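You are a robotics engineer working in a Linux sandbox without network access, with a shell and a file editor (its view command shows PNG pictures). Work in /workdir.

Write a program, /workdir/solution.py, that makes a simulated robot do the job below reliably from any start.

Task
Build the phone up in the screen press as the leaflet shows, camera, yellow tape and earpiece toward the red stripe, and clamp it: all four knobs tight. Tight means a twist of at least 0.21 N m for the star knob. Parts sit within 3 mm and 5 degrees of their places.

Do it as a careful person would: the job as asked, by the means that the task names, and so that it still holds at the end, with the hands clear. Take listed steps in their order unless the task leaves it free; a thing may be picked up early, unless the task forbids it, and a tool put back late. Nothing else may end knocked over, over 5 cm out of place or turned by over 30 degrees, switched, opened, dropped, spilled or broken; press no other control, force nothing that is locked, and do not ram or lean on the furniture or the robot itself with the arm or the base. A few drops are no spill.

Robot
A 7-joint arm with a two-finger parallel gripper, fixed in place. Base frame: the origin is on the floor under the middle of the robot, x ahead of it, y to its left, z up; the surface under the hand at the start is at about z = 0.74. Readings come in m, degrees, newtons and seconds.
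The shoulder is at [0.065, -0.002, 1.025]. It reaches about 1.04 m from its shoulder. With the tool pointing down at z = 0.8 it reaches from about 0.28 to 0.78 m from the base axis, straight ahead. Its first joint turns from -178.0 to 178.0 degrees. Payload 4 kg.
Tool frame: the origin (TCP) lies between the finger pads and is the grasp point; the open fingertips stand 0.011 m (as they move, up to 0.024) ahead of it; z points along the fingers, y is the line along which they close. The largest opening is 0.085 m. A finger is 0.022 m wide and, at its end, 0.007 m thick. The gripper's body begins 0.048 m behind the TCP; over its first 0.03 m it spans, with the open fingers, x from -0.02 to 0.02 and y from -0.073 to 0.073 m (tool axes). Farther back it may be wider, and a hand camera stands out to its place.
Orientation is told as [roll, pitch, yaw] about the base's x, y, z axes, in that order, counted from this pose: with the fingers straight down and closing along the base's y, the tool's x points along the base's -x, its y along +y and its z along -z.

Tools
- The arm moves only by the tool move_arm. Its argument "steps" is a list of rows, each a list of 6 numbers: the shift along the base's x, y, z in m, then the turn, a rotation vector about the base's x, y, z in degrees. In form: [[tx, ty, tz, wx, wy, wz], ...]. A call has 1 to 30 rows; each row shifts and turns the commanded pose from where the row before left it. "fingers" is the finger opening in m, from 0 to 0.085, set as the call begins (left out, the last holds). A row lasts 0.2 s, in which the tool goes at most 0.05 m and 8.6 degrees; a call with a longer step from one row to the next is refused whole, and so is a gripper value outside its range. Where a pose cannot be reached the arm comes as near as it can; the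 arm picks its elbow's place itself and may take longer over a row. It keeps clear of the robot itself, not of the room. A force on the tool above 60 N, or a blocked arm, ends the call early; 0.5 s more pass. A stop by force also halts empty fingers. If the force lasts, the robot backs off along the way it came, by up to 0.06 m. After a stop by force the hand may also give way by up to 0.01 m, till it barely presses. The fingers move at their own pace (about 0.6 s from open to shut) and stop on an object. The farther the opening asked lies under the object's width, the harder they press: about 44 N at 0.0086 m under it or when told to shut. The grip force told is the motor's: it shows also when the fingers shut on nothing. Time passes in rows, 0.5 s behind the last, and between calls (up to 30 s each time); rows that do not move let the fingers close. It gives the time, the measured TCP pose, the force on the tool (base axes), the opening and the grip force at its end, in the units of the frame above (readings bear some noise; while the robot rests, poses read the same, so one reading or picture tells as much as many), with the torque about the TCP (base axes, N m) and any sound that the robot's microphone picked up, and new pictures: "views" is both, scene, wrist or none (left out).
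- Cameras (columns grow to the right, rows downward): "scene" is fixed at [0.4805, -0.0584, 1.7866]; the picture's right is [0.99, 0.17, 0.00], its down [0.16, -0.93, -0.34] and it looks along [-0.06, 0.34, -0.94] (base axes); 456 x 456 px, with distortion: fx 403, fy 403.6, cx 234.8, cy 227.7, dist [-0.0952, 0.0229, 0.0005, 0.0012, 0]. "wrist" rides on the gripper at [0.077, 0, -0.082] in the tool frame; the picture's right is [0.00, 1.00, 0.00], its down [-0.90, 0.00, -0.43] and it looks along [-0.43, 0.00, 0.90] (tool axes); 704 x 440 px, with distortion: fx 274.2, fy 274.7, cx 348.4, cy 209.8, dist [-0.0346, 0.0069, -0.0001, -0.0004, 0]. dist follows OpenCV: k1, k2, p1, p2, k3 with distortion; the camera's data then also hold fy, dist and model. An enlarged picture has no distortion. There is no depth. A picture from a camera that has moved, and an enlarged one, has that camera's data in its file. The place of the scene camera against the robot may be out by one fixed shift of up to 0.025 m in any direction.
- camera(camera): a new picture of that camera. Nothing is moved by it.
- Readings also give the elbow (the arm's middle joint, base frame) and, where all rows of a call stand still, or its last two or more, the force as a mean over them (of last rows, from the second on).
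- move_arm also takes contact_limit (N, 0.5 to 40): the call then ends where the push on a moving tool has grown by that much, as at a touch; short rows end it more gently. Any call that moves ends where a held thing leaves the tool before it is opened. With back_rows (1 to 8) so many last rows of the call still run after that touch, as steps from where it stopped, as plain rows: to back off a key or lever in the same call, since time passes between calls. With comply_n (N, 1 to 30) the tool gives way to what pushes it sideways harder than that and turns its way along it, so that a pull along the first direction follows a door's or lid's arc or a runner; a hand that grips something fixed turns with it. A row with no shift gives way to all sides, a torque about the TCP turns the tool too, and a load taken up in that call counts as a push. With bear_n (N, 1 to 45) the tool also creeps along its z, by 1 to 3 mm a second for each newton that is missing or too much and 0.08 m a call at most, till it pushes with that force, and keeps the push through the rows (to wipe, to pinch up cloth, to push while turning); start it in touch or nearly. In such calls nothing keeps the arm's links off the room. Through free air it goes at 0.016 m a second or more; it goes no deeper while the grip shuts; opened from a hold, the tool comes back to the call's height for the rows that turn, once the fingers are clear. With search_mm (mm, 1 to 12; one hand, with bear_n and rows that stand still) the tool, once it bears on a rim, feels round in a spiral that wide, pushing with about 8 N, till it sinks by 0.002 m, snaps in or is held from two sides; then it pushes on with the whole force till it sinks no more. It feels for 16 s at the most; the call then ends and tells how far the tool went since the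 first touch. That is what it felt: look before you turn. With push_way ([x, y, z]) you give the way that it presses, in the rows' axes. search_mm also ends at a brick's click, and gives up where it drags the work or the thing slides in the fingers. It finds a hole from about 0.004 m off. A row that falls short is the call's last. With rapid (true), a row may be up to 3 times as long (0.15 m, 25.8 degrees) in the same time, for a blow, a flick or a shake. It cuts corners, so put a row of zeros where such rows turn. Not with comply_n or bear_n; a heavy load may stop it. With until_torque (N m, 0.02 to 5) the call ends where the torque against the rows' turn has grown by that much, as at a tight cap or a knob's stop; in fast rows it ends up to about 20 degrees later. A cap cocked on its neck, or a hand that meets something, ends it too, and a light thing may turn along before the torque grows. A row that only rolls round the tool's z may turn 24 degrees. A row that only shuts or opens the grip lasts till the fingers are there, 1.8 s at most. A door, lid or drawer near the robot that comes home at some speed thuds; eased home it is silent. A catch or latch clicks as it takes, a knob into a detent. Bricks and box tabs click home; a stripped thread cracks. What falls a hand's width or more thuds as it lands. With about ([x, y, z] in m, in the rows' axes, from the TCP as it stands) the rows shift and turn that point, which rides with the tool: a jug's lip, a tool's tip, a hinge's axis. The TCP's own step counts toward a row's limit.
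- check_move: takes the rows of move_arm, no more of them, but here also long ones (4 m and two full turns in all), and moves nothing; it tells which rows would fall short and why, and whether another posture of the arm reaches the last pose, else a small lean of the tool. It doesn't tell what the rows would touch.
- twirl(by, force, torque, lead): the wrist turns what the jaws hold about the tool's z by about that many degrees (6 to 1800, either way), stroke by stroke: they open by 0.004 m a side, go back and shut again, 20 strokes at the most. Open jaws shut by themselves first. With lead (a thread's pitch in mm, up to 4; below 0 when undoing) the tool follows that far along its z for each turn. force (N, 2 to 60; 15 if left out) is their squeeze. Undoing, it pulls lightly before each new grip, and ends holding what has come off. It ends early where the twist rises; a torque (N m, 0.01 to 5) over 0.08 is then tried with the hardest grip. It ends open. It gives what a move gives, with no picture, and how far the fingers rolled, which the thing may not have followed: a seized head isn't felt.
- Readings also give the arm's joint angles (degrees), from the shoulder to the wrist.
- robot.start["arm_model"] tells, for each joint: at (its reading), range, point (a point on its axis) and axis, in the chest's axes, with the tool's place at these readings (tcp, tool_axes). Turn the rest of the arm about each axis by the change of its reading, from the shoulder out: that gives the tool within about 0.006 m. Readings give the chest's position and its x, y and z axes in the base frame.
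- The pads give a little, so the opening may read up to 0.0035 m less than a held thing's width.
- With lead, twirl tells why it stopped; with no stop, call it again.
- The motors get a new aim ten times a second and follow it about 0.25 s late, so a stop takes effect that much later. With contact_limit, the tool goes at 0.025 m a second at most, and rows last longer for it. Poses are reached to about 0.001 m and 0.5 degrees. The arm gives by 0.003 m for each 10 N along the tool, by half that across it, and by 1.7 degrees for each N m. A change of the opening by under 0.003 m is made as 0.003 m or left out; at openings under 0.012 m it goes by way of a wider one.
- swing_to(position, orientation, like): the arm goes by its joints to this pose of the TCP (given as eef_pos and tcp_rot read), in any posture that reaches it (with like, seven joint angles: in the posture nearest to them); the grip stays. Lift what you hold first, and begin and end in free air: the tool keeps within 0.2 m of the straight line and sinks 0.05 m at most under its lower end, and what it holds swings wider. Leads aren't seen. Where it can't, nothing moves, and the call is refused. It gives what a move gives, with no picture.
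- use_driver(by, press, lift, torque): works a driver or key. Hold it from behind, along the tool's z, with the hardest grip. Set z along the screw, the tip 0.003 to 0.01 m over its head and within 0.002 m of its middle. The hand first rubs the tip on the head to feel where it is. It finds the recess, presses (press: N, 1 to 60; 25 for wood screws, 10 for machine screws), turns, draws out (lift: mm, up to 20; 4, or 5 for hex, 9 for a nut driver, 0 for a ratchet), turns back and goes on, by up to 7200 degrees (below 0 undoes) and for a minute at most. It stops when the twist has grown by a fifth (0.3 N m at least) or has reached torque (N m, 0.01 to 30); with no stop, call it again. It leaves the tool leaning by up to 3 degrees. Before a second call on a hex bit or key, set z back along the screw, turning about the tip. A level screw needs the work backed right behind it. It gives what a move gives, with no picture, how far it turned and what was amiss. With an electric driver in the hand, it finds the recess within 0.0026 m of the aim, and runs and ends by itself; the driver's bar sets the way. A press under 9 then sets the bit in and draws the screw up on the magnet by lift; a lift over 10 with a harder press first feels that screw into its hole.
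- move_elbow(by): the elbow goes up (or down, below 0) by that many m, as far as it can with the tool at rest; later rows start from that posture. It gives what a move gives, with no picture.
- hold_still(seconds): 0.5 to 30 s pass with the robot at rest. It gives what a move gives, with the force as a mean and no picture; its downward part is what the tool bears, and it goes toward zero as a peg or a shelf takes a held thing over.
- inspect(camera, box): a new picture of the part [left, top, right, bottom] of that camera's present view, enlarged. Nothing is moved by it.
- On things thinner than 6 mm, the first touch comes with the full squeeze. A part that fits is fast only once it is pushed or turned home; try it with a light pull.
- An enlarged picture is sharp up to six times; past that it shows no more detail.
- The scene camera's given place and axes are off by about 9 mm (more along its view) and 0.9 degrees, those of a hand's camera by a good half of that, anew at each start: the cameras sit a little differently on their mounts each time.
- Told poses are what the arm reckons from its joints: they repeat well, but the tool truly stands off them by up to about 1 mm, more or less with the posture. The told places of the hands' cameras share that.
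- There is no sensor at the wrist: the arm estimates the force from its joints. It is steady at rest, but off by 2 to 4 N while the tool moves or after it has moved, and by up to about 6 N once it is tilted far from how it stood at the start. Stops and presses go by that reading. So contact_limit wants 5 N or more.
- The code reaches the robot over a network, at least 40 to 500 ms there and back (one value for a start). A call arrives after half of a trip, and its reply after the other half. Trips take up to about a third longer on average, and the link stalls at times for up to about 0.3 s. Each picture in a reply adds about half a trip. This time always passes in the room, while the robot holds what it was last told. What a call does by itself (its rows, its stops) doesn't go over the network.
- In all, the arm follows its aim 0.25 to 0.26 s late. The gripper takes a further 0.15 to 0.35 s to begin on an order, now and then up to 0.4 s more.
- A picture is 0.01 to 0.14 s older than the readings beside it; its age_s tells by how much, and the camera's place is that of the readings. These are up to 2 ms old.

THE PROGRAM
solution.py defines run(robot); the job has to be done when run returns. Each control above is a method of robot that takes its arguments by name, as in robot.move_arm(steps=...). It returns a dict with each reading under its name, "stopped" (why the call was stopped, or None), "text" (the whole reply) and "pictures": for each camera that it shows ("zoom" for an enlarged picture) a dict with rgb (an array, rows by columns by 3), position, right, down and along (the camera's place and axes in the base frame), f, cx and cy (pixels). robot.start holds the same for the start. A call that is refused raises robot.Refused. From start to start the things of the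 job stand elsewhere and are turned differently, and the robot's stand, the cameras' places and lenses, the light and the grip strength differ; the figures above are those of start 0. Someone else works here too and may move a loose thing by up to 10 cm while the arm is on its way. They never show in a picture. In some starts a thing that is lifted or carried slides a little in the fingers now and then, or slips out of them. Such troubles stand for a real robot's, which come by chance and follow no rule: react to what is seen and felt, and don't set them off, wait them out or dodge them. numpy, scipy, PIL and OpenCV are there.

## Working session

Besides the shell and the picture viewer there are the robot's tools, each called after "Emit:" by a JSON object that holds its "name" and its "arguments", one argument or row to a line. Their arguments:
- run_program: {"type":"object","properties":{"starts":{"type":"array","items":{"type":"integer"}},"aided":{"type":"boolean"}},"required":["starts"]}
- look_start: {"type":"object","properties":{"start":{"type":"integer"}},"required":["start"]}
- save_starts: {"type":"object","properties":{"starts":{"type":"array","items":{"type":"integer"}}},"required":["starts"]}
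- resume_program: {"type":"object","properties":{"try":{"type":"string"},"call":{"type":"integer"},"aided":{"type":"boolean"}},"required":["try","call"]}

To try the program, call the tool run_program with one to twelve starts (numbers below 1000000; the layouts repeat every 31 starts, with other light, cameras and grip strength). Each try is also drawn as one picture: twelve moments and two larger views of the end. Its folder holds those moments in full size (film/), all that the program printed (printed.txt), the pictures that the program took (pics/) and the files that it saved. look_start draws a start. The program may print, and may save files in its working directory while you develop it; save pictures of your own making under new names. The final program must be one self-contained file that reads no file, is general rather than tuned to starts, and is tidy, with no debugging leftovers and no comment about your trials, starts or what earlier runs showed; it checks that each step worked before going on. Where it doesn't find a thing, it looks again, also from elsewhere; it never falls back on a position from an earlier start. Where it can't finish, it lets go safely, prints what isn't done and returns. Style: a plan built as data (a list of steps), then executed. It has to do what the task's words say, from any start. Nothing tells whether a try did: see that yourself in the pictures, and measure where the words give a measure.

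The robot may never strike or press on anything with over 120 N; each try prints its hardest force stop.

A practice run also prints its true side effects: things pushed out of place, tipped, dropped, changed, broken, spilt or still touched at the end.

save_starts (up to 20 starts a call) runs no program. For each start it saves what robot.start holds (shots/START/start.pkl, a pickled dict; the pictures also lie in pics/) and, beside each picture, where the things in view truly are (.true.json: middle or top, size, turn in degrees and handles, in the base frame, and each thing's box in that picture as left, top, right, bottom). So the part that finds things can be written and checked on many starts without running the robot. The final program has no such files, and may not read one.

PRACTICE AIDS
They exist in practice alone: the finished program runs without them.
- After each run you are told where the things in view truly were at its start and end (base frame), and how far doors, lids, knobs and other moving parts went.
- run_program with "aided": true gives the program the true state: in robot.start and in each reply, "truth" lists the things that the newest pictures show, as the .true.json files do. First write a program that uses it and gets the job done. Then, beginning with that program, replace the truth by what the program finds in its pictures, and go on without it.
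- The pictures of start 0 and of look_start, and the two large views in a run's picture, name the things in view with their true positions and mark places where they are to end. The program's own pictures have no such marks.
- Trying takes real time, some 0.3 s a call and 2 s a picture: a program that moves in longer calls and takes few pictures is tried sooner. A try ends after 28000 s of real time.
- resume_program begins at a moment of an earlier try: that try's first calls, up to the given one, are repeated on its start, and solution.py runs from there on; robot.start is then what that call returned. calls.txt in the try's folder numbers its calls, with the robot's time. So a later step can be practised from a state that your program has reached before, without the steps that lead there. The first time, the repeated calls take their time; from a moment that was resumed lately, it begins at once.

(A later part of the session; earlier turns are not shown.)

```bash
cd /workdir; cat src/45_recognise.py src/50_arm.py src/55_grips.py src/58_plan.py
```

```text
# ---------------------------------------------------------------- how a small part lies

SMALL_PAINTS = {STOP: ('blue',), KNOB: ('plain', 'yellow'), SPACER: ('yellow',)}
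SPINS = {STOP: np.arange(0, 360, 12), KNOB: np.arange(0, 60, 10), SPACER: [0]}

# The ways in which a part rests on a level top: which of its directions is up, and how
# many times, as a rule, it must be set down anew before it can be built in.
RESTS = {
    STOP: [((0, 0, 1), 0), ((-0.48, -0.48, 0.735), 0.5), ((-0.58, 0, 0.815), 0.1), ((0, -0.58, 0.815), 0.1),
           ((1, 0, 0), 1), ((0, 1, 0), 1), ((-1, -1, 0), 1), ((0, 0, -1), 2)],
    KNOB: [((0, 0, 1), 0), ((0, 0, -1), 2)] + [(turn(Z, spin) @ X, 1) for spin in (0, 15, 30, 45)],
    SPACER: [((0, 0, 1), 0), ((0, 0, -1), 0), ((1, 0, 0), 1)]}
CENTRES = {STOP: (2.1, 2.1, 5.8), KNOB: (0, 0, 12), SPACER: (0, 0, 5)}


def directions(count):
    """Evenly spread directions."""
    k = np.arange(count) + 0.5
    z, a = 1 - 2 * k / count, k * np.pi * (3 - np.sqrt(5))
    return np.vstack([Z, -Z, np.c_[np.sqrt(1 - z * z) * np.cos(a), np.sqrt(1 - z * z) * np.sin(a), z]])


@lru_cache(maxsize=None)
def attitudes(shape):
    """Evenly spread attitudes of a shape."""
    spins = np.array([turn(Z, spin) for spin in SPINS[shape]])
    return np.vstack([aligning(Z, axis) @ spins for axis in directions(300)])


@lru_cache(maxsize=None)
def set_downs(shape):
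    """Directions to have up as a part is let go: each with the set-downs still needed and how far it tumbles."""
    first = ups = directions(1000)
    corners = shape.points - np.array(CENTRES[shape]) * MM
    for _ in range(300):
        feet = corners[(ups @ corners.T).argmin(1)]
        ups = unit(ups + 0.01 * unit(feet - (feet * ups).sum(1)[:, None] * ups))
    counts = np.array([rest_of(shape, pose(aligning(up, Z)))[1] for up in ups])
    return [(a, counts[first @ a > np.cos(np.radians(14))].max(), angle(a, b))
            for k, (a, b) in enumerate(zip(first, ups)) if k < 2 or k % 2]


def patch(shape, view, near, others):
    """The mask of the part's paint about a place in a picture, or None."""
    shares = paints(view, 1.5)
    mask = sum(shares[..., PAINTS.index(paint)] for paint in SMALL_PAINTS[shape]) > 0.5
    scale = view.scale(near)
    mask &= ~view.cover(view.hand)
    if shape is KNOB:
        mask &= ~view.cover([(solid, T) for solid, T in others if solid.tint != 'red' and T[2, 3] > near[2] - 0.01])
    size = int(2.5 * MM * scale) | 1
    kernel = cv2.getStructuringElement(cv2.MORPH_ELLIPSE, (size, size))
    mask = cv2.morphologyEx(cv2.morphologyEx(np.uint8(mask), cv2.MORPH_CLOSE, kernel), cv2.MORPH_OPEN, kernel)
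    _, labels, stats, middles = cv2.connectedComponentsWithStats(mask)
    areas = stats[:, 4] / (scale * MM) ** 2
    off = np.linalg.norm(middles - view.project(near), axis=1) / scale
    fitting = [k for k in range(1, len(areas)) if areas[k] > 70 and off[k] < 0.022]
    return labels == min(fitting, key=lambda k: off[k]) if fitting else None


def outline_fit(shape, views, masks, near, turns):
    """For each attitude, the pose whose outlines come closest to the masks; the closest first."""
    normals, limits = [], []
    for view, mask in zip(views, masks):
        rays = view.rays(cv2.convexHull(cv2.findNonZero(np.uint8(mask))))
        sight = unit(rays.mean(0))
        side = aligning(Z, sight) @ circle(0, 0, 1 / MM, 0, 20).T
        slopes = ((rays / (rays @ sight)[:, None]) @ side).max(0)
        normals.append(unit(side.T - slopes[:, None] * sight))
        limits.append(normals[-1] @ (view.eye - near))
    normals, limits = np.vstack(normals), np.concatenate(limits)
    corners = np.float32(shape.points[ConvexHull(shape.points).vertices] - shape.middle)
    gaps = limits - np.vstack([(np.float32(normals @ some) @ corners.T).max(2)
                               for some in np.array_split(turns, 1 + len(turns) // 300)])
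    places = gaps @ normals @ np.linalg.inv(normals.T @ normals + 0.02 * np.eye(3))
    misfit = np.abs(gaps - places @ normals.T).mean(1)
    return [pose(turns[k], near + places[k] - turns[k] @ shape.middle) for k in np.argsort(misfit)[:400]]


def unlike(shape, poses, count, degrees):
    """The first few poses that differ from each other."""
    chosen = []
    for T in poses:
        gaps = (angle(T[:3, 2], other[:3, 2]) if shape is SPACER else apart(T, other)[1] for other in chosen)
        if len(chosen) < count and min(gaps, default=180) > degrees:
            chosen.append(T)
    return chosen


def lowest(shape, T):
    points = apply(T, shape.points)
    return points[points[:, 2].argmin()]


def rest_of(shape, T):
    """The pose nearest to T in which the part would rest, and its count of set-downs."""
    ups = [(unit(up), count) for up, count in RESTS[shape]]
    if shape is not STOP:
        ups[2:] = [(unit(np.r_[T[2, :2], 0]), 1)]
    up, count = max(ups, key=lambda rest: rest[0] @ T[2, :3])
    R, middle = aligning(T[:3, :3] @ up, Z) @ T[:3, :3], apply(T, shape.middle)
    return pose(R, middle - R @ shape.middle), count


def canonical(shape, T):
    """A spacer looks the same either way up and at any spin: give it its z up and its y level."""
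    if shape is not SPACER:
        return T
    R = turn(Z, heading(T[:3, 2] * np.sign(T[2, 2]))) @ turn(Y, min(angle(T[:3, 2], Z), angle(T[:3, 2], -Z)))
    return pose(R, apply(T, shape.middle) - R @ shape.middle)


def likeness(shape, T, views, masks):
    """How well a pose explains the masks and the paints in them, from 0 to 1."""
    shares = []
    for view, mask in zip(views, masks):
        cover = view.cover(placed(shape, T))
        shares.append((cover & mask).sum() / (cover | mask).sum())
        if shape is KNOB:
            star, hub = view.cover(placed(shape, T)[:-1]), view.cover(placed(shape, T)[-1:])
            hub &= True if T[:3, 2] @ (view.eye - apply(T, [0, 0, 8.5 * MM])) < 0 else ~star
            brass = mask & (paints(view, 1.5)[..., PAINTS.index('yellow')] > 0.5)
            shares[-1] -= 0.5 * (brass ^ hub).sum() / cover.sum()
    return np.mean(shares)


def recognise(shape, views, near, ground, others):
    """The best fit of a small part to enlarged pictures, and its lead over the other ways to lie."""
    seen = [(view, patch(shape, view, near, others)) for view in views]
    seen = [(view, mask) for view, mask in seen if mask is not None]
    if len(seen) < 2:
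        return Fit(np.eye(4), 0.0, 0), 0.0
    views, masks = zip(*seen)

    def worth(result):
        foot = lowest(shape, result.T)
        afloat = max(abs(foot[2] - ground(foot)) / MM - 2, 0)
        afloat += 1.5 * (ground(foot) > ground(apply(result.T, shape.middle)))
        return (result.score + likeness(shape, result.T, views, masks)) / 2 - min(0.04 * afloat, 0.2)

    resting = []
    for up, _ in RESTS[shape]:
        turns = np.array([turn(Z, yaw) @ aligning(unit(up), Z) for yaw in range(0, 360, 3)])
        if shape is not STOP and abs(up[2]) == 1:
            turns = turns[:20 if shape is KNOB else 1]
        for T in unlike(shape, outline_fit(shape, views, masks, near, turns), 14 if shape is KNOB else 2, 7):
            for level in {ground(near + 8 * MM * way) for way in (X, -X, Y, -Y)}:
                resting.append(slide(shape, shifted(T, Z * (level - lowest(shape, T)[2])), views, 7, others))
    resting.sort(key=lambda result: -result.score - 0.5 * likeness(shape, result.T, views, masks))
    starts = [result.T for result in resting[:4]]
    starts += [fit(shape, T, views, (4, 2), belief(T, (6, 6, 6), (40, 40, 40)), others, 0.1).T
               for T in unlike(shape, outline_fit(shape, views, masks, near, attitudes(shape)), 4, 28)]
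    fine = [fit(shape, T, views, (1.5, 1, 0.7, 0.4), belief(T, (4, 4, 4), (15, 15, 15)), others, 0.4) for T in starts]
    best, *rest = sorted((Fit(result.T, worth(result), result.count) for result in fine), key=lambda f: -f.score)
    rivals = [other.score for other in rest if 30 < angle(other.T[:3, 2], best.T[:3, 2]) < (150 if shape is SPACER else 181)]
    return best, best.score - max(rivals, default=0)


# ---------------------------------------------------------------- the arm

class Chain:
    """The arm's kinematics, from the model that the robot gives."""

    def __init__(self, start):
        model = start['arm_model']
        chest = pose(Rotation.from_matrix(np.transpose(start['chest axes'])).as_matrix(), start['chest position'])
        self.at, self.range = np.array(model['at']), np.array(model['range'])
        self.points = apply(chest, model['point'])
        self.axes = unit(np.array(model['axis']) @ chest[:3, :3].T)
        self.tool = chest @ pose(Rotation.from_matrix(np.transpose(model['tool_axes'])).as_matrix(), model['tcp'])
        self.shoulder = np.r_[self.points[0, :2], self.points[1, 2]]
        joints = [self.points[1], self.points[3], self.points[5], self.tool[:3, 3]]
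        self.upper, self.fore, self.hand = np.linalg.norm(np.diff(joints, axis=0), axis=1)

    def forward(self, joints):
        T = np.eye(4)
        for point, axis, change in zip(self.points, self.axes, joints - self.at):
            R = turn(axis, change)
            T = T @ pose(R, point - R @ point)
        return T @ self.tool

    @staticmethod
    def way(a, b, step):
        """The joint angles between two postures."""
        return np.linspace(a, b, int(np.abs(b - a).max() / step) + 3)[1:-1]

    def posture(self, T, spare=0):
        """Joint angles for a tool pose with the elbow up, or None. `spare` keeps farther from the arm's limits."""
        wrist = T[:3, 3] - self.hand * T[:3, 2] - self.shoulder
        span, out = np.linalg.norm(wrist), np.hypot(*wrist[:2])
        if span > self.upper + self.fore - (3 + 4 * spare) * MM or out < 0.165 + 5 * MM * spare:
            return None
        elbow = np.arccos((span ** 2 - self.upper ** 2 - self.fore ** 2) / (2 * self.upper * self.fore))
        lift = np.arctan2(out, wrist[2]) - np.arctan2(self.fore * np.sin(elbow), self.upper + self.fore * np.cos(elbow))
        base, lift, elbow = heading(wrist), np.degrees(lift), np.degrees(elbow)
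        R = (turn(Z, base) @ turn(Y, lift + elbow)).T @ T[:3, :3] @ turn(Z, 180)
        bend = angle(R[:, 2], Z)
        joints = np.array([base, lift, 0, elbow, -heading(R[:, 2]), bend, -heading([-R[2, 0], R[2, 1]])])
        margin = np.array([3, 3, 3, 3, 38, 2, 5]) + 2.5 * spare
        inside = (joints > self.range[:, 0] + margin) & (joints < self.range[:, 1] - margin)
        return joints if inside.all() and bend > 12 + 2 * spare else None


def tool_pose(reading):
    return pose(Rotation.from_euler('xyz', reading['tcp_rot'], degrees=True).as_matrix() @ DOWN, reading['eef_pos'])


def rows_between(A, B, step=0.04, spin=8.0):
    d = difference(B, A)
    row = np.r_[d[:3], np.degrees(d[3:])]
    n = int(max(1, np.ceil(np.linalg.norm(row[:3]) / step), np.ceil(np.linalg.norm(row[3:]) / spin)))
    return [(row / n).tolist()] * n


REST = [0.0] * 6


class Arm:
    """Moves and pictures. `T` is the tool's measured pose and `aim` the commanded one."""

    def __init__(self, robot):
        self.robot, self.chain = robot, Chain(robot.start)
        self.offset, self.mount, self.pairs = np.zeros(6), np.eye(4), []
        self.note(robot.start)
        self.aim = self.T
        self.lens = View(robot.start['pictures']['wrist'])
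        self.camera = inv(self.T) @ self.lens.told

    def note(self, reading, still=False):
        self.reading, self.still = reading, still
        self.T = nudged(tool_pose(reading), self.offset)
        self.joints = np.array(reading['joint angles'])
        self.opening = reading['opening']
        self.force = np.array(reading['wrist_force'])
        if 'left the tool' in str(reading.get('stopped')):
            self.aim = self.T
            raise Slip('the part slipped out of the fingers')
        return reading

    def rows(self, rows, **options):
        """Run rows; tells whether they ran to their end."""
        for first in range(0, len(rows), 30):
            some = rows[first:first + 30]
            self.note(self.robot.move_arm(steps=some, **options))
            for row in some:
                self.aim = nudged(self.aim, np.r_[row[:3], np.radians(row[3:])])
            shift, spin = apart(self.aim, self.T)
            if self.reading['stopped'] or 'bear_n' in options or shift > 8 * MM or spin > 3:
                self.aim = self.T
                return False
        return True

    def line(self, T, step=0.04, **options):
        return self.rows(rows_between(self.aim, T, step) + [REST], **options)

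    def shift(self, by, step=0.04, **options):
        return self.line(shifted(self.aim, by), step, **options)

    def fingers(self, opening):
        self.rows([REST] * 2, fingers=float(np.clip(opening, 0, 0.085)))
        for _ in range(4):
            before = self.opening
            self.rows([REST])
            if abs(self.opening - before) < 0.15 * MM:
                break

    def swing(self, T, joints):
        """Go to a pose by the joints, or else by rows along the same way; tells whether it got there."""
        asked = nudged(T, -self.offset)
        orientation = Rotation.from_matrix(asked[:3, :3] @ DOWN).as_euler('xyz', degrees=True)
        try:
            self.note(self.robot.swing_to(position=asked[:3, 3].tolist(), orientation=orientation.tolist(),
                                          like=joints.tolist()))
        except self.robot.Refused:
            way = [self.aim] + [self.chain.forward(q) for q in self.chain.way(self.joints, joints, 6)] + [T]
            return self.rows(sum(map(rows_between, way, way[1:]), []) + [REST])
        arrived = not self.reading['stopped'] and apart(T, self.T)[0] < 8 * MM
        self.aim = T if arrived else self.T
        return arrived

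    def misses(self, T):
        """How far, as seen from above, the fingertips stand off their place at a tool pose."""
        tips = np.array([[-0.02, 0, 0.02], [0.02, 0, 0.02]])
        return max(map(gap, apply(T, tips), apply(self.T, tips)))

    def settle(self, T, within):
        """Come close to a pose. The joints stick, so each try comes in anew by the same short run."""
        sideways = unit(np.cross(Z, T[:3, 3] - self.chain.shoulder))
        aim = T
        for count in range(10):
            away = nudged(aim, np.r_[3 * MM * (sideways + Z), -T[:3, 2] * np.radians(1.2)])
            if not self.rows(rows_between(self.aim, away) + [REST] + rows_between(away, aim) + [REST] * 4):
                return
            self.still, off = True, difference(T, self.T)
            if self.misses(T) < within * (1 + count / 10) and abs(off[2]) < 0.7 * MM:
                return
            aim = nudged(aim, 0.7 * off * [1, 1, 1, 0, 0, 1])

    def view(self, picture):
        """A picture from the hand. Its camera's place also tells where the tool stands."""
        view = View(picture, self.mount)
        self.pairs.append((tool_pose(self.reading), view.told))
        self.T = view.told @ inv(self.camera)
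        view.hand = [(solid, self.T) for solid in hand_solids(self.opening)]
        return view

    def reconcile(self):
        """Find the fixed offset between the tool's readings and the places told for its camera."""
        def errors(d):
            gaps = [difference(nudged(T, d[:6]) @ nudged(self.camera, d[6:]), told) for T, told in self.pairs]
            return np.r_[np.ravel(np.array(gaps) * [1, 1, 1, 0.17, 0.17, 0.17]) / (0.15 * MM),
                         d[:3] / (np.array([1, 1, 0.1]) * MM), d[3:6] / np.radians(0.1)]

        d = least_squares(errors, np.zeros(12), x_scale=MM).x
        self.aim, self.T = (nudged(T, d[:6] - self.offset) for T in (self.aim, self.T))
        self.offset, self.camera = d[:6], nudged(self.camera, d[6:])

    def rest(self):
        """Wait till the arm has crept to its aim."""
        if not self.still:
            self.note(self.robot.hold_still(seconds=0.6), True)

    def picture(self):
        self.rest()
        return self.view(self.robot.camera(camera='wrist')['pictures']['wrist'])

    def zoom(self, points, border=0.006):
        """An enlarged picture from the hand that shows the points."""
        self.rest()
        self.lens.T = self.T @ self.camera @ self.mount
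        pixels = self.lens.project(points)
        extra = border * self.lens.scale(np.mean(points, 0))
        low, high = pixels.min(0) - extra, pixels.max(0) + extra
        size = self.lens.size
        half = size / 2 * np.clip(((high - low) / size).max(), 1 / 6, 0.99)
        middle = np.clip((low + high) / 2, half, size - half)
        box = np.round(np.r_[middle - half, middle + half]).astype(int).tolist()
        return self.view(self.robot.inspect(camera='wrist', box=box)['pictures']['zoom'])

    def looking(self, target, distance, R):
        """The tool pose, turned as R, that has the target at this distance in the picture's middle."""
        camera = self.camera @ self.mount
        return pose(R, target - R @ (distance * camera[:3, 2] + camera[:3, 3]))


# ---------------------------------------------------------------- how the parts can be held

@dataclass
class Grips:
    """Poses of the tool in a part's frame, the part's width at each and how weak a hold that is."""
    poses: np.ndarray
    widths: np.ndarray
    weakness: np.ndarray

    def __add__(self, other):
        return Grips(*(np.concatenate(pair) for pair in zip(vars(self).values(), vars(other).values())))

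    def __getitem__(self, some):
        return Grips(self.poses[some], self.widths[some], self.weakness[some])

    def leans(self, up):
        """How far the tool leans with this direction of the part up."""
        return np.degrees(np.arccos(np.clip(-self.poses[:, :3, 2] @ up, -1, 1)))

    def lowest(self, up, play):
        """The level of the fingertips' lowest corner along this direction, shut or opened by `play`."""
        x, y, z, origin = np.abs(self.poses[:, :3, 0] @ up), np.abs(self.poses[:, :3, 1] @ up), \
            self.poses[:, :3, 2] @ up, self.poses[:, :3, 3] @ up
        return np.minimum(*(origin + z * fingertip(opening) - x * 11 * MM - y * (opening / 2 + 7.5 * MM)
                            for opening in (self.widths, self.widths + play)))


def grips_at(axis, way, points, width, weakness):
    """The grips that close along `axis`, point along `way` and have the fingertips at the points (mm)."""
    poses = [pose(R, point * MM - way * fingertip(width * MM))
             for R in (np.column_stack([np.cross(y, way), y, way]) for y in (axis, -axis)) for point in points]
    return Grips(np.array(poses).reshape(-1, 4, 4), np.full(len(poses), width * MM), np.tile(weakness, 2))


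def slanted_grips(axis, width, corner, across, along, weakness=0.0):
    """Grips from all sides on a patch (mm) that both pads can press."""
    spots = np.array(corner) + [a * np.array(across) + b * np.array(along)
                                for a, b in product(np.linspace(0, 1, 7), np.linspace(0, 1, 13))]
    axis, middle, grips = unit(axis), spots.mean(0), []
    depth, aside = np.array(list(product(np.arange(-1, 10), (0, -3, 3, -6, 6)))).T[:, :, None]
    for way in (turn(axis, spin) @ (-Z if abs(axis[2]) < 0.5 else X) for spin in range(0, 360, 5)):
        side = np.cross(axis, way)
        share = (((spots - middle) @ way < depth - 1) & (np.abs((spots - middle) @ side - aside) < 10.5)).mean(1)
        cost = weakness + 6 * (1 - share) ** 2 + np.abs(aside[:, 0]) / 8 + np.abs(depth[:, 0] - 7) / 10
        grips.append(grips_at(axis, way, (middle + depth * way + aside * side)[share > 0.3], width, cost[share > 0.3]))
    return sum(grips[1:], grips[0])


def edge_grips(axis, width, length, top, deepest=-6.5, middle=0.0, weakness=0.0):
    """Grips from above on two edges (mm) of a flat part. The deeper, the farther it can slide and still be held."""
    spots = [(aside, tips) for aside in (0, 6, -6, 14, -14, 26, -26, 40, -40) for tips in np.arange(top - 1.5, deepest - 0.1, -0.5)
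             if abs(aside) < length / 2 - 6]
    points = np.array([(middle + aside) * np.abs(np.cross(axis, Z)) + tips * Z for aside, tips in spots])
    cost = np.array([weakness + abs(aside) / 10 + abs(top - tips - 11.5) / 2 for aside, tips in spots])
    some = [grips_at(axis, turn(axis, lean) @ -Z, points, width, cost + abs(lean) / 5) for lean in (0, -15, 15)]
    return sum(some[1:], some[0])


@lru_cache(maxsize=None)
def grips_of(shape):
    if shape is STOP:
        return (slanted_grips(Y, 21, (-6, 4.5, 0), (9, 0, 0), (0, 0, 12))
                + slanted_grips(X, 21, (4.5, -6, 0), (0, 9, 0), (0, 0, 12))
                + slanted_grips((1, -1, 0), 29.7, (4.5, 4.5, 0), (0, 0, 0), (0, 0, 12), 0.5)
                + slanted_grips(Z, 23, (-1.8, -1.8, 2), (3.6, 0, 0), (0, 3.6, 0), 3))
    if shape is SPACER:
        return sum((slanted_grips(turn(Z, spin) @ X, 19, (0, 0, 0), (0, 0, 0), (0, 0, 10))
                    for spin in range(0, 180, 15)), slanted_grips(Z, 10, (-6, -6, 5), (12, 0, 0), (0, 12, 0), 1))
    if shape is KNOB:
        some = [slanted_grips(turn(Z, spin) @ X, 28.5, (0, 0, 9), (0, 0, 0), (0, 0, 10.5)) for spin in range(0, 180, 30)]
        return sum(some[1:], some[0])
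    if shape is BOARD:
        return (edge_grips(X, 36.8, 50, 1.2) + edge_grips(Y, 50, 36.8, 1.2, weakness=0.5)
                + edge_grips(Y, 44, 23, 3.9, 1.7, -5))
    if shape is BATTERY:
        return edge_grips(X, 56.4, 50, 4.5) + edge_grips(Y, 50, 56.4, 4.5, weakness=0.5)
    half_x, half_y, top = shape.points.max(0) / MM
    return edge_grips(X, 2 * half_x, 2 * half_y, top) if shape is BAR else edge_grips(Y, 2 * half_y, 2 * half_x, top)


# ---------------------------------------------------------------- the job

@dataclass(eq=False)
class Fitting:
    """A step of the leaflet: parts of one shape, and their seats on the press.

    `entry`: how high (mm) over its seat a part first meets anything.
    `margin`: how far (mm) beside its seat it still finds its way in.
    `thread`: how much (mm) of that way it is screwed.
    `push`: the force (N) that takes it down.
    `yaws`: the turns about z that leave it the same.
    `lean`: how far the hand may lean while it sets the part in.
    `guide`: the thing whose edges show where the seat is.
    """
    name: str
    shape: Shape
    seats: list
    entry: float
    margin: float = 1.4
    thread: float = 0.0
    push: float = 6.0
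    yaws: tuple = (0,)
    lean: float = 16.0
    guide: Shape = PRESS


@dataclass(eq=False)
class Clamping:
    """The knobs are turned by `turn` degrees at a time, crosswise, till each holds against `torque` (N m)."""
    name: str
    knobs: Fitting
    turn: float
    torque: float


def seat(x, y, z, yaw=0):
    return flat(x * MM, y * MM, z * MM, yaw)


ANY_YAW, LEAD = tuple(range(0, 360, 30)), 1.25
KNOBS = Fitting('star knobs', KNOB, [seat(x, y, 40.1) for x, y in STUDS], 7.4, thread=6.4, push=4, yaws=ANY_YAW, lean=1)
PLAN = [
    Fitting('corner stops', STOP, [seat(x, y, 0, 90 * k) for k, (x, y) in enumerate(HOLES)], 9.5, push=10, lean=23),
    Fitting('housing', HOUSING, [seat(0, 0, 0)], 13.5),
    Fitting('logic board', BOARD, [seat(39.6, 0, 2.2)], 5.8, margin=0.8, guide=HOUSING),
    Fitting('battery', BATTERY, [seat(-12.95, 0, 2.2)], 5.8, margin=0.8, guide=HOUSING),
    Fitting('screen', SCREEN, [seat(0, 0, 8)], 5.5),
    Fitting('pressure pad', PAD, [seat(0, 0, 11.3)], 2.2, yaws=(0, 180)),
    Fitting('clamp bars', BAR, [seat(x, 0, 20.1) for x in (-32, 32)], 27.4, yaws=(0, 180)),
    Fitting('spacers', SPACER, [seat(x, y, 30.1) for x, y in STUDS], 17.4, yaws=ANY_YAW, lean=23),
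    KNOBS,
    Clamping('clamp', KNOBS, turn=140, torque=0.4)]
```

```bash
cd /workdir; cat src/60_bench.py src/65_move.py src/70_find.py
```

```text
# ---------------------------------------------------------------- what is known of the bench

TABLE_LEVEL, REACH = 0.74, 0.98
FLAT_PARTS = {HOUSING: 1, BOARD: 1, BATTERY: 1, SCREEN: 1, PAD: 1, BAR: 2}
PHONE_PARTS, SMALL_PARTS = (HOUSING, BOARD, BATTERY, SCREEN, PAD), (STOP, KNOB, SPACER)
ROUGH = {STOP: cylinder(0, 0, 15, -12, 12), KNOB: cylinder(0, 0, 17, -12, 14), SPACER: cylinder(0, 0, 12, -12, 6)}


@dataclass(eq=False)
class Thing:
    """A part. Until it is `measured`, a small part's pose tells no more than its place."""
    shape: Shape
    T: np.ndarray
    measured: bool = False
    doubt: float = 0.0

    @property
    def rough(self):
        return self.shape in ROUGH and not self.measured

    @property
    def middle(self):
        return self.T[:3, 3] if self.rough else apply(self.T, self.shape.middle)

    @property
    def solids(self):
        return [ROUGH[self.shape]] if self.rough else self.shape.solids


class Bench:
    """The table, the fixtures on it, the loose parts and those that are built in."""

    def __init__(self, shoulder):
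        self.shoulder, self.level, self.outline = shoulder, TABLE_LEVEL, None
        self.fixtures, self.loose, self.built = {}, [], []
        self.duds, self.spots, self.failed_grips = [], [], []

    @property
    def press(self):
        return self.fixtures[PRESS]

    def vacant(self, step):
        """The seats of a step that have no part yet."""
        return [T for T in (self.press @ place for place in step.seats)
                if not any(thing.shape is step.shape and gap(thing.T[:3, 3], T[:3, 3]) < 0.02 for thing in self.built)]

    def inland(self, points):
        """How far points lie inside the table's edge."""
        return -(points[..., :2] @ self.outline[:, :2].T + self.outline[:, 2]).max(-1)

    def bodies(self, but=None):
        fixed = [(solid, T) for shape, T in self.fixtures.items() for solid in shape.solids]
        return fixed + [(solid, thing.T) for thing in self.built + self.loose
                        if thing is not but and not thing.rough for solid in thing.solids]

    def firm(self, but=None):
        """The obstacles that must not be touched."""
        result = [Box(pose(p=(0, 0, self.level - 1)), np.array([3, 3, 1.0]))]
        for shape, T in self.fixtures.items():
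            if shape is LEAFLET:
                result += boxes([block(-216, 216, 0, 345, -40, 3)], T @ LEAFLET_LEAN)
                result += boxes([block(-216, 216, 160, 260, 0, 150), block(-216, 216, 10, 260, 0, 6)], T)
            else:
                result += boxes(shape.solids, T)
        for thing in self.built + [thing for thing in self.loose if thing.shape in FLAT_PARTS]:
            if thing is not but:
                result += boxes(thing.solids, thing.T)
        return result

    def movable(self, but=None):
        return [box for thing in self.loose if thing is not but and thing.shape in SMALL_PARTS
                for box in boxes(thing.solids, thing.T)]

    def ground(self, point):
        """The height of what a thing at this place lies on."""
        heights = [self.level]
        for shape, T in self.fixtures.items():
            for box in boxes(shape.solids, T) if shape is not LEAFLET else ():
                if box.half[:2].min() > 8 * MM and (np.abs(apply(inv(box.T), point))[:2] < box.half[:2]).all():
                    heights.append(box.T[2, 3] + box.half[2])
        return max(heights)

    def chart(self, views, middle, half, cell=2 * MM):
        """A chart of a place, and which of its cells are free table top."""
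        screens = placed(LEAFLET, self.fixtures[LEAFLET]) if LEAFLET in self.fixtures else []
        chart = Chart(views, np.r_[middle[:2], self.level + 14 * MM], half, cell, screens)
        near = np.linalg.norm((chart.points - self.shoulder)[..., :2], axis=-1) < REACH
        if self.outline is None:
            _, labels, stats, _ = cv2.connectedComponentsWithStats(np.uint8(chart.shares['table'] > 0.6))
            if len(stats) < 2 or stats[1:, 4].max() * cell ** 2 < 0.05:
                raise Trouble('the table is not in sight')
            table = labels == 1 + stats[1:, 4].argmax()
            edge = table & (cv2.erode(np.uint8(table), None, borderValue=0) == 0)
            self.outline = ConvexHull(chart.points[edge][:, :2]).equations
        return chart, near & chart.seen & (self.inland(chart.points) > -12 * MM)

    def find_fixtures(self, views):
        chart, free = self.chart(views, self.shoulder, REACH + 0.1, 2.5 * MM)
        for shape in (LEAFLET, PRESS, TRAY, RACK):
            T, score = chart.find(shape.pattern, free)
            if score > 0.6 and not (shape is PRESS and PRESS in self.fixtures):
                T[2, 3] = self.level + (PRESS_HEIGHT * MM if shape is PRESS else 0)
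                if shape is not PRESS:
                    T = fit(shape, T, views, (10, 5, 2), belief(T, (8, 8, 0.1), (0.01, 0.01, 3)), self.bodies()).T
                self.fixtures[shape] = T
                taken = (T @ flat(0, 0.5), 215, 500) if shape is LEAFLET else (T, 95, 66)
                free &= ~chart.inside(*taken)

    def find_flat(self, shape, chart, free):
        """The likeliest place of a flat part in a chart, or None."""
        for thing in self.built + self.loose:
            if thing.shape in FLAT_PARTS:
                free = free & ~chart.inside(thing.T, *(thing.shape.points.max(0)[:2] / MM))
        T, score = chart.find(shape.pattern, free & (self.inland(chart.points) > 0.02))
        T[2, 3] = self.level + REST_HEIGHT * MM
        return Thing(shape, T) if score > 0.6 else None

    def missing(self, shape):
        """How many parts of a shape are not accounted for."""
        return FLAT_PARTS.get(shape, 4) - sum(thing.shape is shape for thing in self.built + self.loose)

    def find_small(self, chart, free):
        """Add the small parts in a chart that are not yet listed."""
        bare = ~chart.inside(self.press, 99, 70) & ~chart.inside(self.press, 118, 15)
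        for thing in self.built + self.loose:
            if thing.shape in FLAT_PARTS:
                bare &= ~chart.inside(thing.T, *(thing.shape.points.max(0)[:2] / MM + 4))
        for shape, paint, core, areas in ((STOP, 'blue', 6, (110, 1400)), (KNOB, 'plain', 10, (190, 1900)),
                                          (SPACER, 'yellow', 3, (130, 1100))):
            size = int(core * MM / chart.cell) | 1
            mask = cv2.morphologyEx(np.uint8((chart.shares[paint] > 0.5) & free & bare), cv2.MORPH_OPEN,
                                    cv2.getStructuringElement(cv2.MORPH_ELLIPSE, (size, size)))
            count, labels = cv2.connectedComponents(mask)
            found = []
            for blob in (labels == k for k in range(1, count)):
                middle, area = chart.points[blob].mean(0), blob.sum() * (chart.cell / MM) ** 2
                away = np.linalg.norm(chart.points - middle, axis=-1) / MM
                ring = (away > 21) & (away < 27) & bare
                alone = (chart.shares['ground'] + chart.shares['blue'])[ring].mean() if ring.any() else 0
                quality = (chart.shares[paint][blob].mean() * alone * min(self.inland(middle) / 0.03 + 0.7, 1)
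                           * 0.75 ** sum(kind is shape and gap(place, middle) < 0.02 for kind, place in self.duds))
                listed = any(gap(thing.middle, middle) < 17 * MM for thing in self.loose
                             if thing.shape is shape or (thing.shape, shape) == (KNOB, SPACER))
                if areas[0] < area < areas[1] and away[blob].max() < 35 and quality > 0.35 and not listed:
                    found.append(Thing(shape, flat(*middle[:2], self.ground(middle) + 12 * MM), doubt=1 - quality))
            self.loose += sorted(found, key=lambda thing: thing.doubt)[:max(self.missing(shape), 0)]

    def refresh(self, views, middle, half=0.14):
        """Bring the list of the small parts about a place up to date."""
        chart, free = self.chart(views, middle, half)
        for thing in [thing for thing in self.loose if thing.shape in SMALL_PARTS]:
            spot = chart.inside(flat(*thing.middle), 9, 9)
            paint = sum(chart.shares[paint] for paint in SMALL_PAINTS[thing.shape])
            if spot.sum() > 50 and chart.seen[spot].all() and paint[spot].mean() < 0.25:
                self.loose.remove(thing)
        self.find_small(chart, free)

    def find_parts(self, views):
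        """List anew all parts that are not built in, and the bare spots to set one down on."""
        chart, free = self.chart(views, self.shoulder, REACH)
        self.loose = []
        for shape in FLAT_PARTS:
            home = self.fixtures.get(RACK if shape is BAR else TRAY)
            areas = [free] if home is None else [free & chart.inside(home, 150, 150), free]
            for _ in range(self.missing(shape)):
                thing = next(filter(None, (self.find_flat(shape, chart, area) for area in areas)), None)
                self.loose += [thing] if thing else []
        self.find_small(chart, free)
        room = np.maximum(*(cv2.distanceTransform(cv2.medianBlur(np.uint8(free & (chart.shares[paint] > 0.5)), 5),
                                                  cv2.DIST_L2, 5) for paint in ('table', 'wood')))
        self.spots = [(point, space) for point, space in zip(chart.points[::10, ::10].reshape(-1, 3),
                                                             room[::10, ::10].ravel() * chart.cell) if space > 0.03]

    def bare_spots(self, thing):
        """A few places to set a part down on, with room for the hand on all sides, the best first."""
        def cost(spot):
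            point, space = spot
            space = min([space] + [gap(point, other.middle) - other.shape.radius
                                   for other in self.loose if other is not thing])
            leaflet = apply(inv(self.fixtures[LEAFLET]), point)[:2] if LEAFLET in self.fixtures else np.ones(2)
            beside = np.linalg.norm(np.maximum(np.abs(leaflet - [0, 0.13]) - [0.21, 0.13], 0))
            return (abs(gap(point, self.shoulder) - 0.53) * 2 + max(0.08 - space, 0) * 10 + max(0.2 - beside, 0) * 2
                    + max(0.12 - self.inland(point), 0) * 3 + 0.3 * gap(point, self.press[:3, 3])
                    + 0.2 * gap(point, thing.middle))

        chosen = []
        for point, _ in sorted(self.spots, key=cost):
            if len(chosen) < 4 and all(gap(point, other) > 0.05 for other in chosen):
                chosen.append(np.r_[point[:2], self.ground(point)])
        return chosen


# ---------------------------------------------------------------- getting about and looking

OPEN = 0.085


class Scout:
    """Takes the hand about the bench without touching anything, and measures with its camera."""

    def __init__(self, robot):
        self.arm = Arm(robot)
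        self.bench = Bench(self.arm.chain.shoulder)
        self.held = None

    def outward(self, point):
        return unit((point - self.bench.shoulder) * [1, 1, 0])

    def hull(self):
        """Points on the hand and on what it holds, in the tool's frame."""
        points = [hand_skin(self.arm.opening)]
        if self.held:
            points.append(apply(self.held.T, part_skin(self.held.shape)))
        return np.vstack(points)

    def aloft(self, azimuth, out=0.52):
        """A pose high over the bench, with the wrist in the middle of its range."""
        return pose(turn(Z, azimuth - 90) @ DOWN,
                    self.bench.shoulder * [1, 1, 0] + turn(Z, azimuth) @ [out, 0, self.bench.level + 0.3])

    def travel(self, goal):
        """Swing to a pose, by the lowest route that is clear and passes over any part that is not listed."""
        arm, chain = self.arm, self.arm.chain
        points, obstacles = self.hull(), self.bench.firm() + self.bench.movable()

        def room(T):
            at = apply(T, points)
            return np.array([clearance(at, obstacles), at[:, 2].min() - self.bench.level])

        ends = [(T, room(T) - 3 * MM) for T in (arm.T, goal)]

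        def clear(a, b, widening):
            for T in map(chain.forward, chain.way(a, b, 2.5)):
                needs = [near + widening * apart(T, end)[0] for end, near in ends]
                if (room(T) < np.min(needs + [[14 * MM, 45 * MM]], 0)).any():
                    return False
            return True

        def raised(T, by):
            options = (shifted(T, by * (Z - back * self.outward(T[:3, 3]))) for back in (0, 0.5, 1, 2))
            return next((T for T in options if chain.posture(T) is not None), T)

        routes = [[]]
        for by in (0.03, 0.06, 0.1, 0.15):
            routes += [[raised(goal, by)], [raised(arm.T, by)], [raised(arm.T, by), raised(goal, by)]]
        hubs = [self.aloft(heading(self.outward(T[:3, 3])), 0.45) for T in (arm.T, goal)]
        routes += [hubs, [raised(arm.T, 0.08)] + hubs + [raised(goal, 0.08)]]
        for widening, route in product((np.array([0.3, 0.5]), np.array([0.03, 0.2])), routes):
            postures = [chain.posture(T) for T in route + [goal]]
            if all(q is not None for q in postures) and all(
                    clear(a, b, widening) for a, b in zip([arm.joints] + postures, postures)):
                for T, joints in zip(route + [goal], postures):
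                    if not arm.swing(T, joints):
                        raise Trouble('the arm was stopped on its way')
                return
        raise Trouble('no clear way for the arm')

    def viewpoint(self, target, distances, earlier=(), leans=(0, 20, 35), outline=None):
        """A free tool pose that sees the target, from another side than the earlier views did."""
        arm, out = self.arm, self.outward(target)
        options = []
        for distance, lean, yaw in product(distances, leans, range(-180, 180, 20)):
            T = arm.looking(target, distance, turn(np.cross(out, Z), lean) @ turn(Z, heading(out) + yaw) @ DOWN)
            joints = arm.chain.posture(T, 2)
            if joints is not None:
                eye = (T @ arm.camera)[:3, 3]
                spread = min([angle(eye - target, view.eye - target) for view in earlier] + [48])
                cost = (np.abs(joints - arm.joints).max() / 25 + abs(lean) / 4 + (distance - distances[0]) * 100
                        + max(angle(eye - target, Z) - 35, 0) / 2 - spread / 2)
                options.append((cost, len(options), T, eye))
        points, obstacles = self.hull(), self.bench.firm() + self.bench.movable()
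        tall = placed(LEAFLET, self.bench.fixtures[LEAFLET]) if LEAFLET in self.bench.fixtures else []
        for _, _, T, eye in sorted(options):
            hidden = any(solid.hides(apply(inv(at), eye), apply(inv(at), [target])).any() for solid, at in tall)
            if not hidden and clearance(apply(T, points), obstacles) > 15 * MM:
                return T
        raise Trouble('no place to look from')

    def sweep(self, out=0.52):
        """Pictures from above, to both sides for as far as the table goes."""
        first, views = 18 * round(heading(self.outward(self.arm.T[:3, 3])) / 18), []
        for step in (18, -18):
            for azimuth in np.arange(first + min(step, 0), np.sign(step) * 91, step):
                self.travel(self.aloft(azimuth, out))
                views.append(self.arm.picture())
                ahead = apply(flat(*self.bench.shoulder[:2], self.bench.level, azimuth - 8 + step / 2),
                              [(r, y, 0) for r in np.arange(0.4, 0.8, 0.02) for y in (-0.02, 0, 0.02)])
                seen = views[-1].sample(paints(views[-1])[..., 0], views[-1].project(ahead)[None])
                if seen.mean() < 0.03 and abs(azimuth - first) > 20:
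                    break
        return views

    def calibrate(self):
        """Find the camera's true place on the hand, and the press's, from pictures of the press."""
        arm, bench = self.arm, self.bench
        views, found = [], []
        for leans in ((0, 10, 20),) * 4 + ((25, 30, 15),) * 2 + ((-20, -10, 15),):
            self.travel(self.viewpoint(bench.press[:3, 3], (0.26, 0.3), views, leans))
            views.append(arm.zoom(apply(bench.press, PRESS.points), 0.02))
            starts = (shifted(bench.press, depth * MM * views[-1].T[:3, 2]) for depth in (-14, -7, 0, 7, 14))
            result = best_of(locate(PRESS, T, views[-1:], 24, belief(T, (15, 15, 8), (1, 1, 3))) for T in starts)
            if result.score > 0.75:
                found.append(match(PRESS, result.T, views[-1], 0.6 * MM))
        if len(found) < 4:
            raise Trouble('the press is not seen well enough')

        def errors(d):
            for view in views:
                view.T = view.told @ nudged(arm.mount, d[:6])
            press = nudged(bench.press, d[6:])
            level = press[2, :2] / np.radians(0.01)
            return np.r_[np.concatenate([m.errors(press) * m.weights for m in found]) / (0.3 * MM), level,
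                         d[:3] / (5 * MM), d[3:6] / np.radians(0.6)]

        d = least_squares(errors, np.zeros(12), loss='soft_l1', x_scale=MM).x
        arm.mount, bench.fixtures[PRESS] = nudged(arm.mount, d[:6]), levelled(nudged(bench.press, d[6:]))
        bench.level = bench.press[2, 3] - PRESS_HEIGHT * MM

    def survey(self):
        """Find the fixtures and the parts."""
        arm, bench, views = self.arm, self.bench, []
        for out in (0.52, 0.62, 0.42):
            views += self.sweep(out)
            bench.outline = None
            bench.find_fixtures(views)
            if PRESS in bench.fixtures:
                break
        else:
            raise Trouble('the press is not in sight')
        self.calibrate()
        arm.reconcile()
        for view in views:
            view.T = view.told @ arm.mount
        bench.fixtures = {PRESS: bench.press}
        bench.find_fixtures(views)
        bench.find_parts(views)


class Finder(Scout):
    """Finds a part and measures how it lies."""

    def close_up(self, thing, border=0.006):
        if thing.shape in SMALL_PARTS:
            return self.arm.zoom(thing.middle + rect(-22, 22, -22, 22, 0), 0)
        return self.arm.zoom(apply(thing.T, thing.shape.points), border)

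    def find(self, shape):
        """A loose part of this shape, measured."""
        bench, sweeps = self.bench, [0.52, 0.64, 0.42]
        while True:
            things = [thing for thing in bench.loose if thing.shape is shape]
            if things:
                thing = min(things, key=lambda thing: thing.doubt + gap(thing.middle, self.arm.T[:3, 3]) / 4)
                if self.examine_small(thing) if shape in SMALL_PARTS else self.examine_flat(thing):
                    return thing
            elif sweeps:
                bench.find_parts(self.sweep(sweeps.pop(0)))
            else:
                raise Trouble('the part is nowhere in sight')

    def examine_small(self, thing):
        """Measure a small part and its close neighbours; tells whether it is there."""
        bench, views = self.bench, {thing: []}
        for count in range(1, 5):
            self.travel(self.viewpoint(thing.middle, (0.17, 0.21), views[thing]))
            if count == 1:
                bench.refresh([self.arm.picture()], thing.middle)
                if thing not in bench.loose:
                    return False
                views.update({other: [] for other in bench.loose if other.rough and gap(other.middle, thing.middle) < 0.05})
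            for each in views:
                views[each].append(self.close_up(each))
            if count > 1 and self.identify(thing, views[thing], 0.06 if count < 4 else 0):
                for other in list(views)[1:]:
                    self.identify(other, views[other], 0.03)
                return True
        bench.loose.remove(thing)
        bench.duds.append((thing.shape, thing.middle))
        return False

    def identify(self, thing, views, lead):
        """Set a small part's pose from its pictures, if they leave no doubt of it."""
        bench, shape = self.bench, thing.shape
        result, ahead = recognise(shape, views, thing.middle, bench.ground, bench.bodies(thing))
        if result.score < 0.6 or ahead < lead:
            return False
        T, rest = result.T, rest_of(shape, result.T)[0]
        if apart(T, rest)[1] < 5:
            foot = lowest(shape, rest)
            rest = shifted(rest, Z * np.clip(bench.ground(foot) - foot[2], -1.5 * MM, 1.5 * MM))
            T = fit(shape, rest, views, (1, 0.5), belief(rest, (2, 2, 0.03), (0.05, 0.05, 5)), bench.bodies(thing), 0.5).T
        thing.T, thing.measured = canonical(shape, T), True
        return True

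    def examine_flat(self, thing):
        """Measure a flat part; tells whether it is there."""
        bench, shape, views = self.bench, thing.shape, []
        self.travel(self.viewpoint(thing.middle, (0.22, 0.26)))
        bench.loose.remove(thing)
        found = bench.find_flat(shape, *bench.chart([self.arm.picture()], thing.middle, 0.19))
        if not found:
            return False
        thing.T = found.T
        bench.loose.append(thing)
        for count in range(1, 5):
            if count > 1:
                self.travel(self.viewpoint(thing.middle, (0.19, 0.23), views))
            views.append(self.close_up(thing, 0.015))
            if count > 1:
                starts = [flat(*thing.T[:2, 3], bench.level + height * MM, heading(thing.T[:3, 0]) + yaw)
                          for height in (REST_HEIGHT, WOOD_HEIGHT, 0) for yaw in (0, 180)]
                result = max((locate(shape, T, views, 8, belief(T, (6, 6, 3), (3, 3, 6)), bench.bodies(thing), (-3, 0, 3))
                              for T in starts), key=lambda result: result.score)
                if result.score > 0.55:
                    thing.T, thing.measured = self.laid(shape, result.T, views, bench.bodies(thing)), True
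                    return True
        bench.loose.remove(thing)
        return False

    def laid(self, shape, T, views, others):
        """A flat part's pose, made level and set on its support where it is close to that."""
        level = min((self.bench.level + height * MM for height in (REST_HEIGHT, WOOD_HEIGHT, 0)),
                    key=lambda z: abs(z - T[2, 3]))
        if angle(T[:3, 2], Z) > 2 or abs(level - T[2, 3]) > 1.5 * MM:
            return T
        T = flat(*T[:2, 3], level, heading(T[:3, 0]))
        return fit(shape, T, views, (1, 0.5), belief(T, (2, 2, 0.03), (0.02, 0.02, 3)), others, 0.5).T
```

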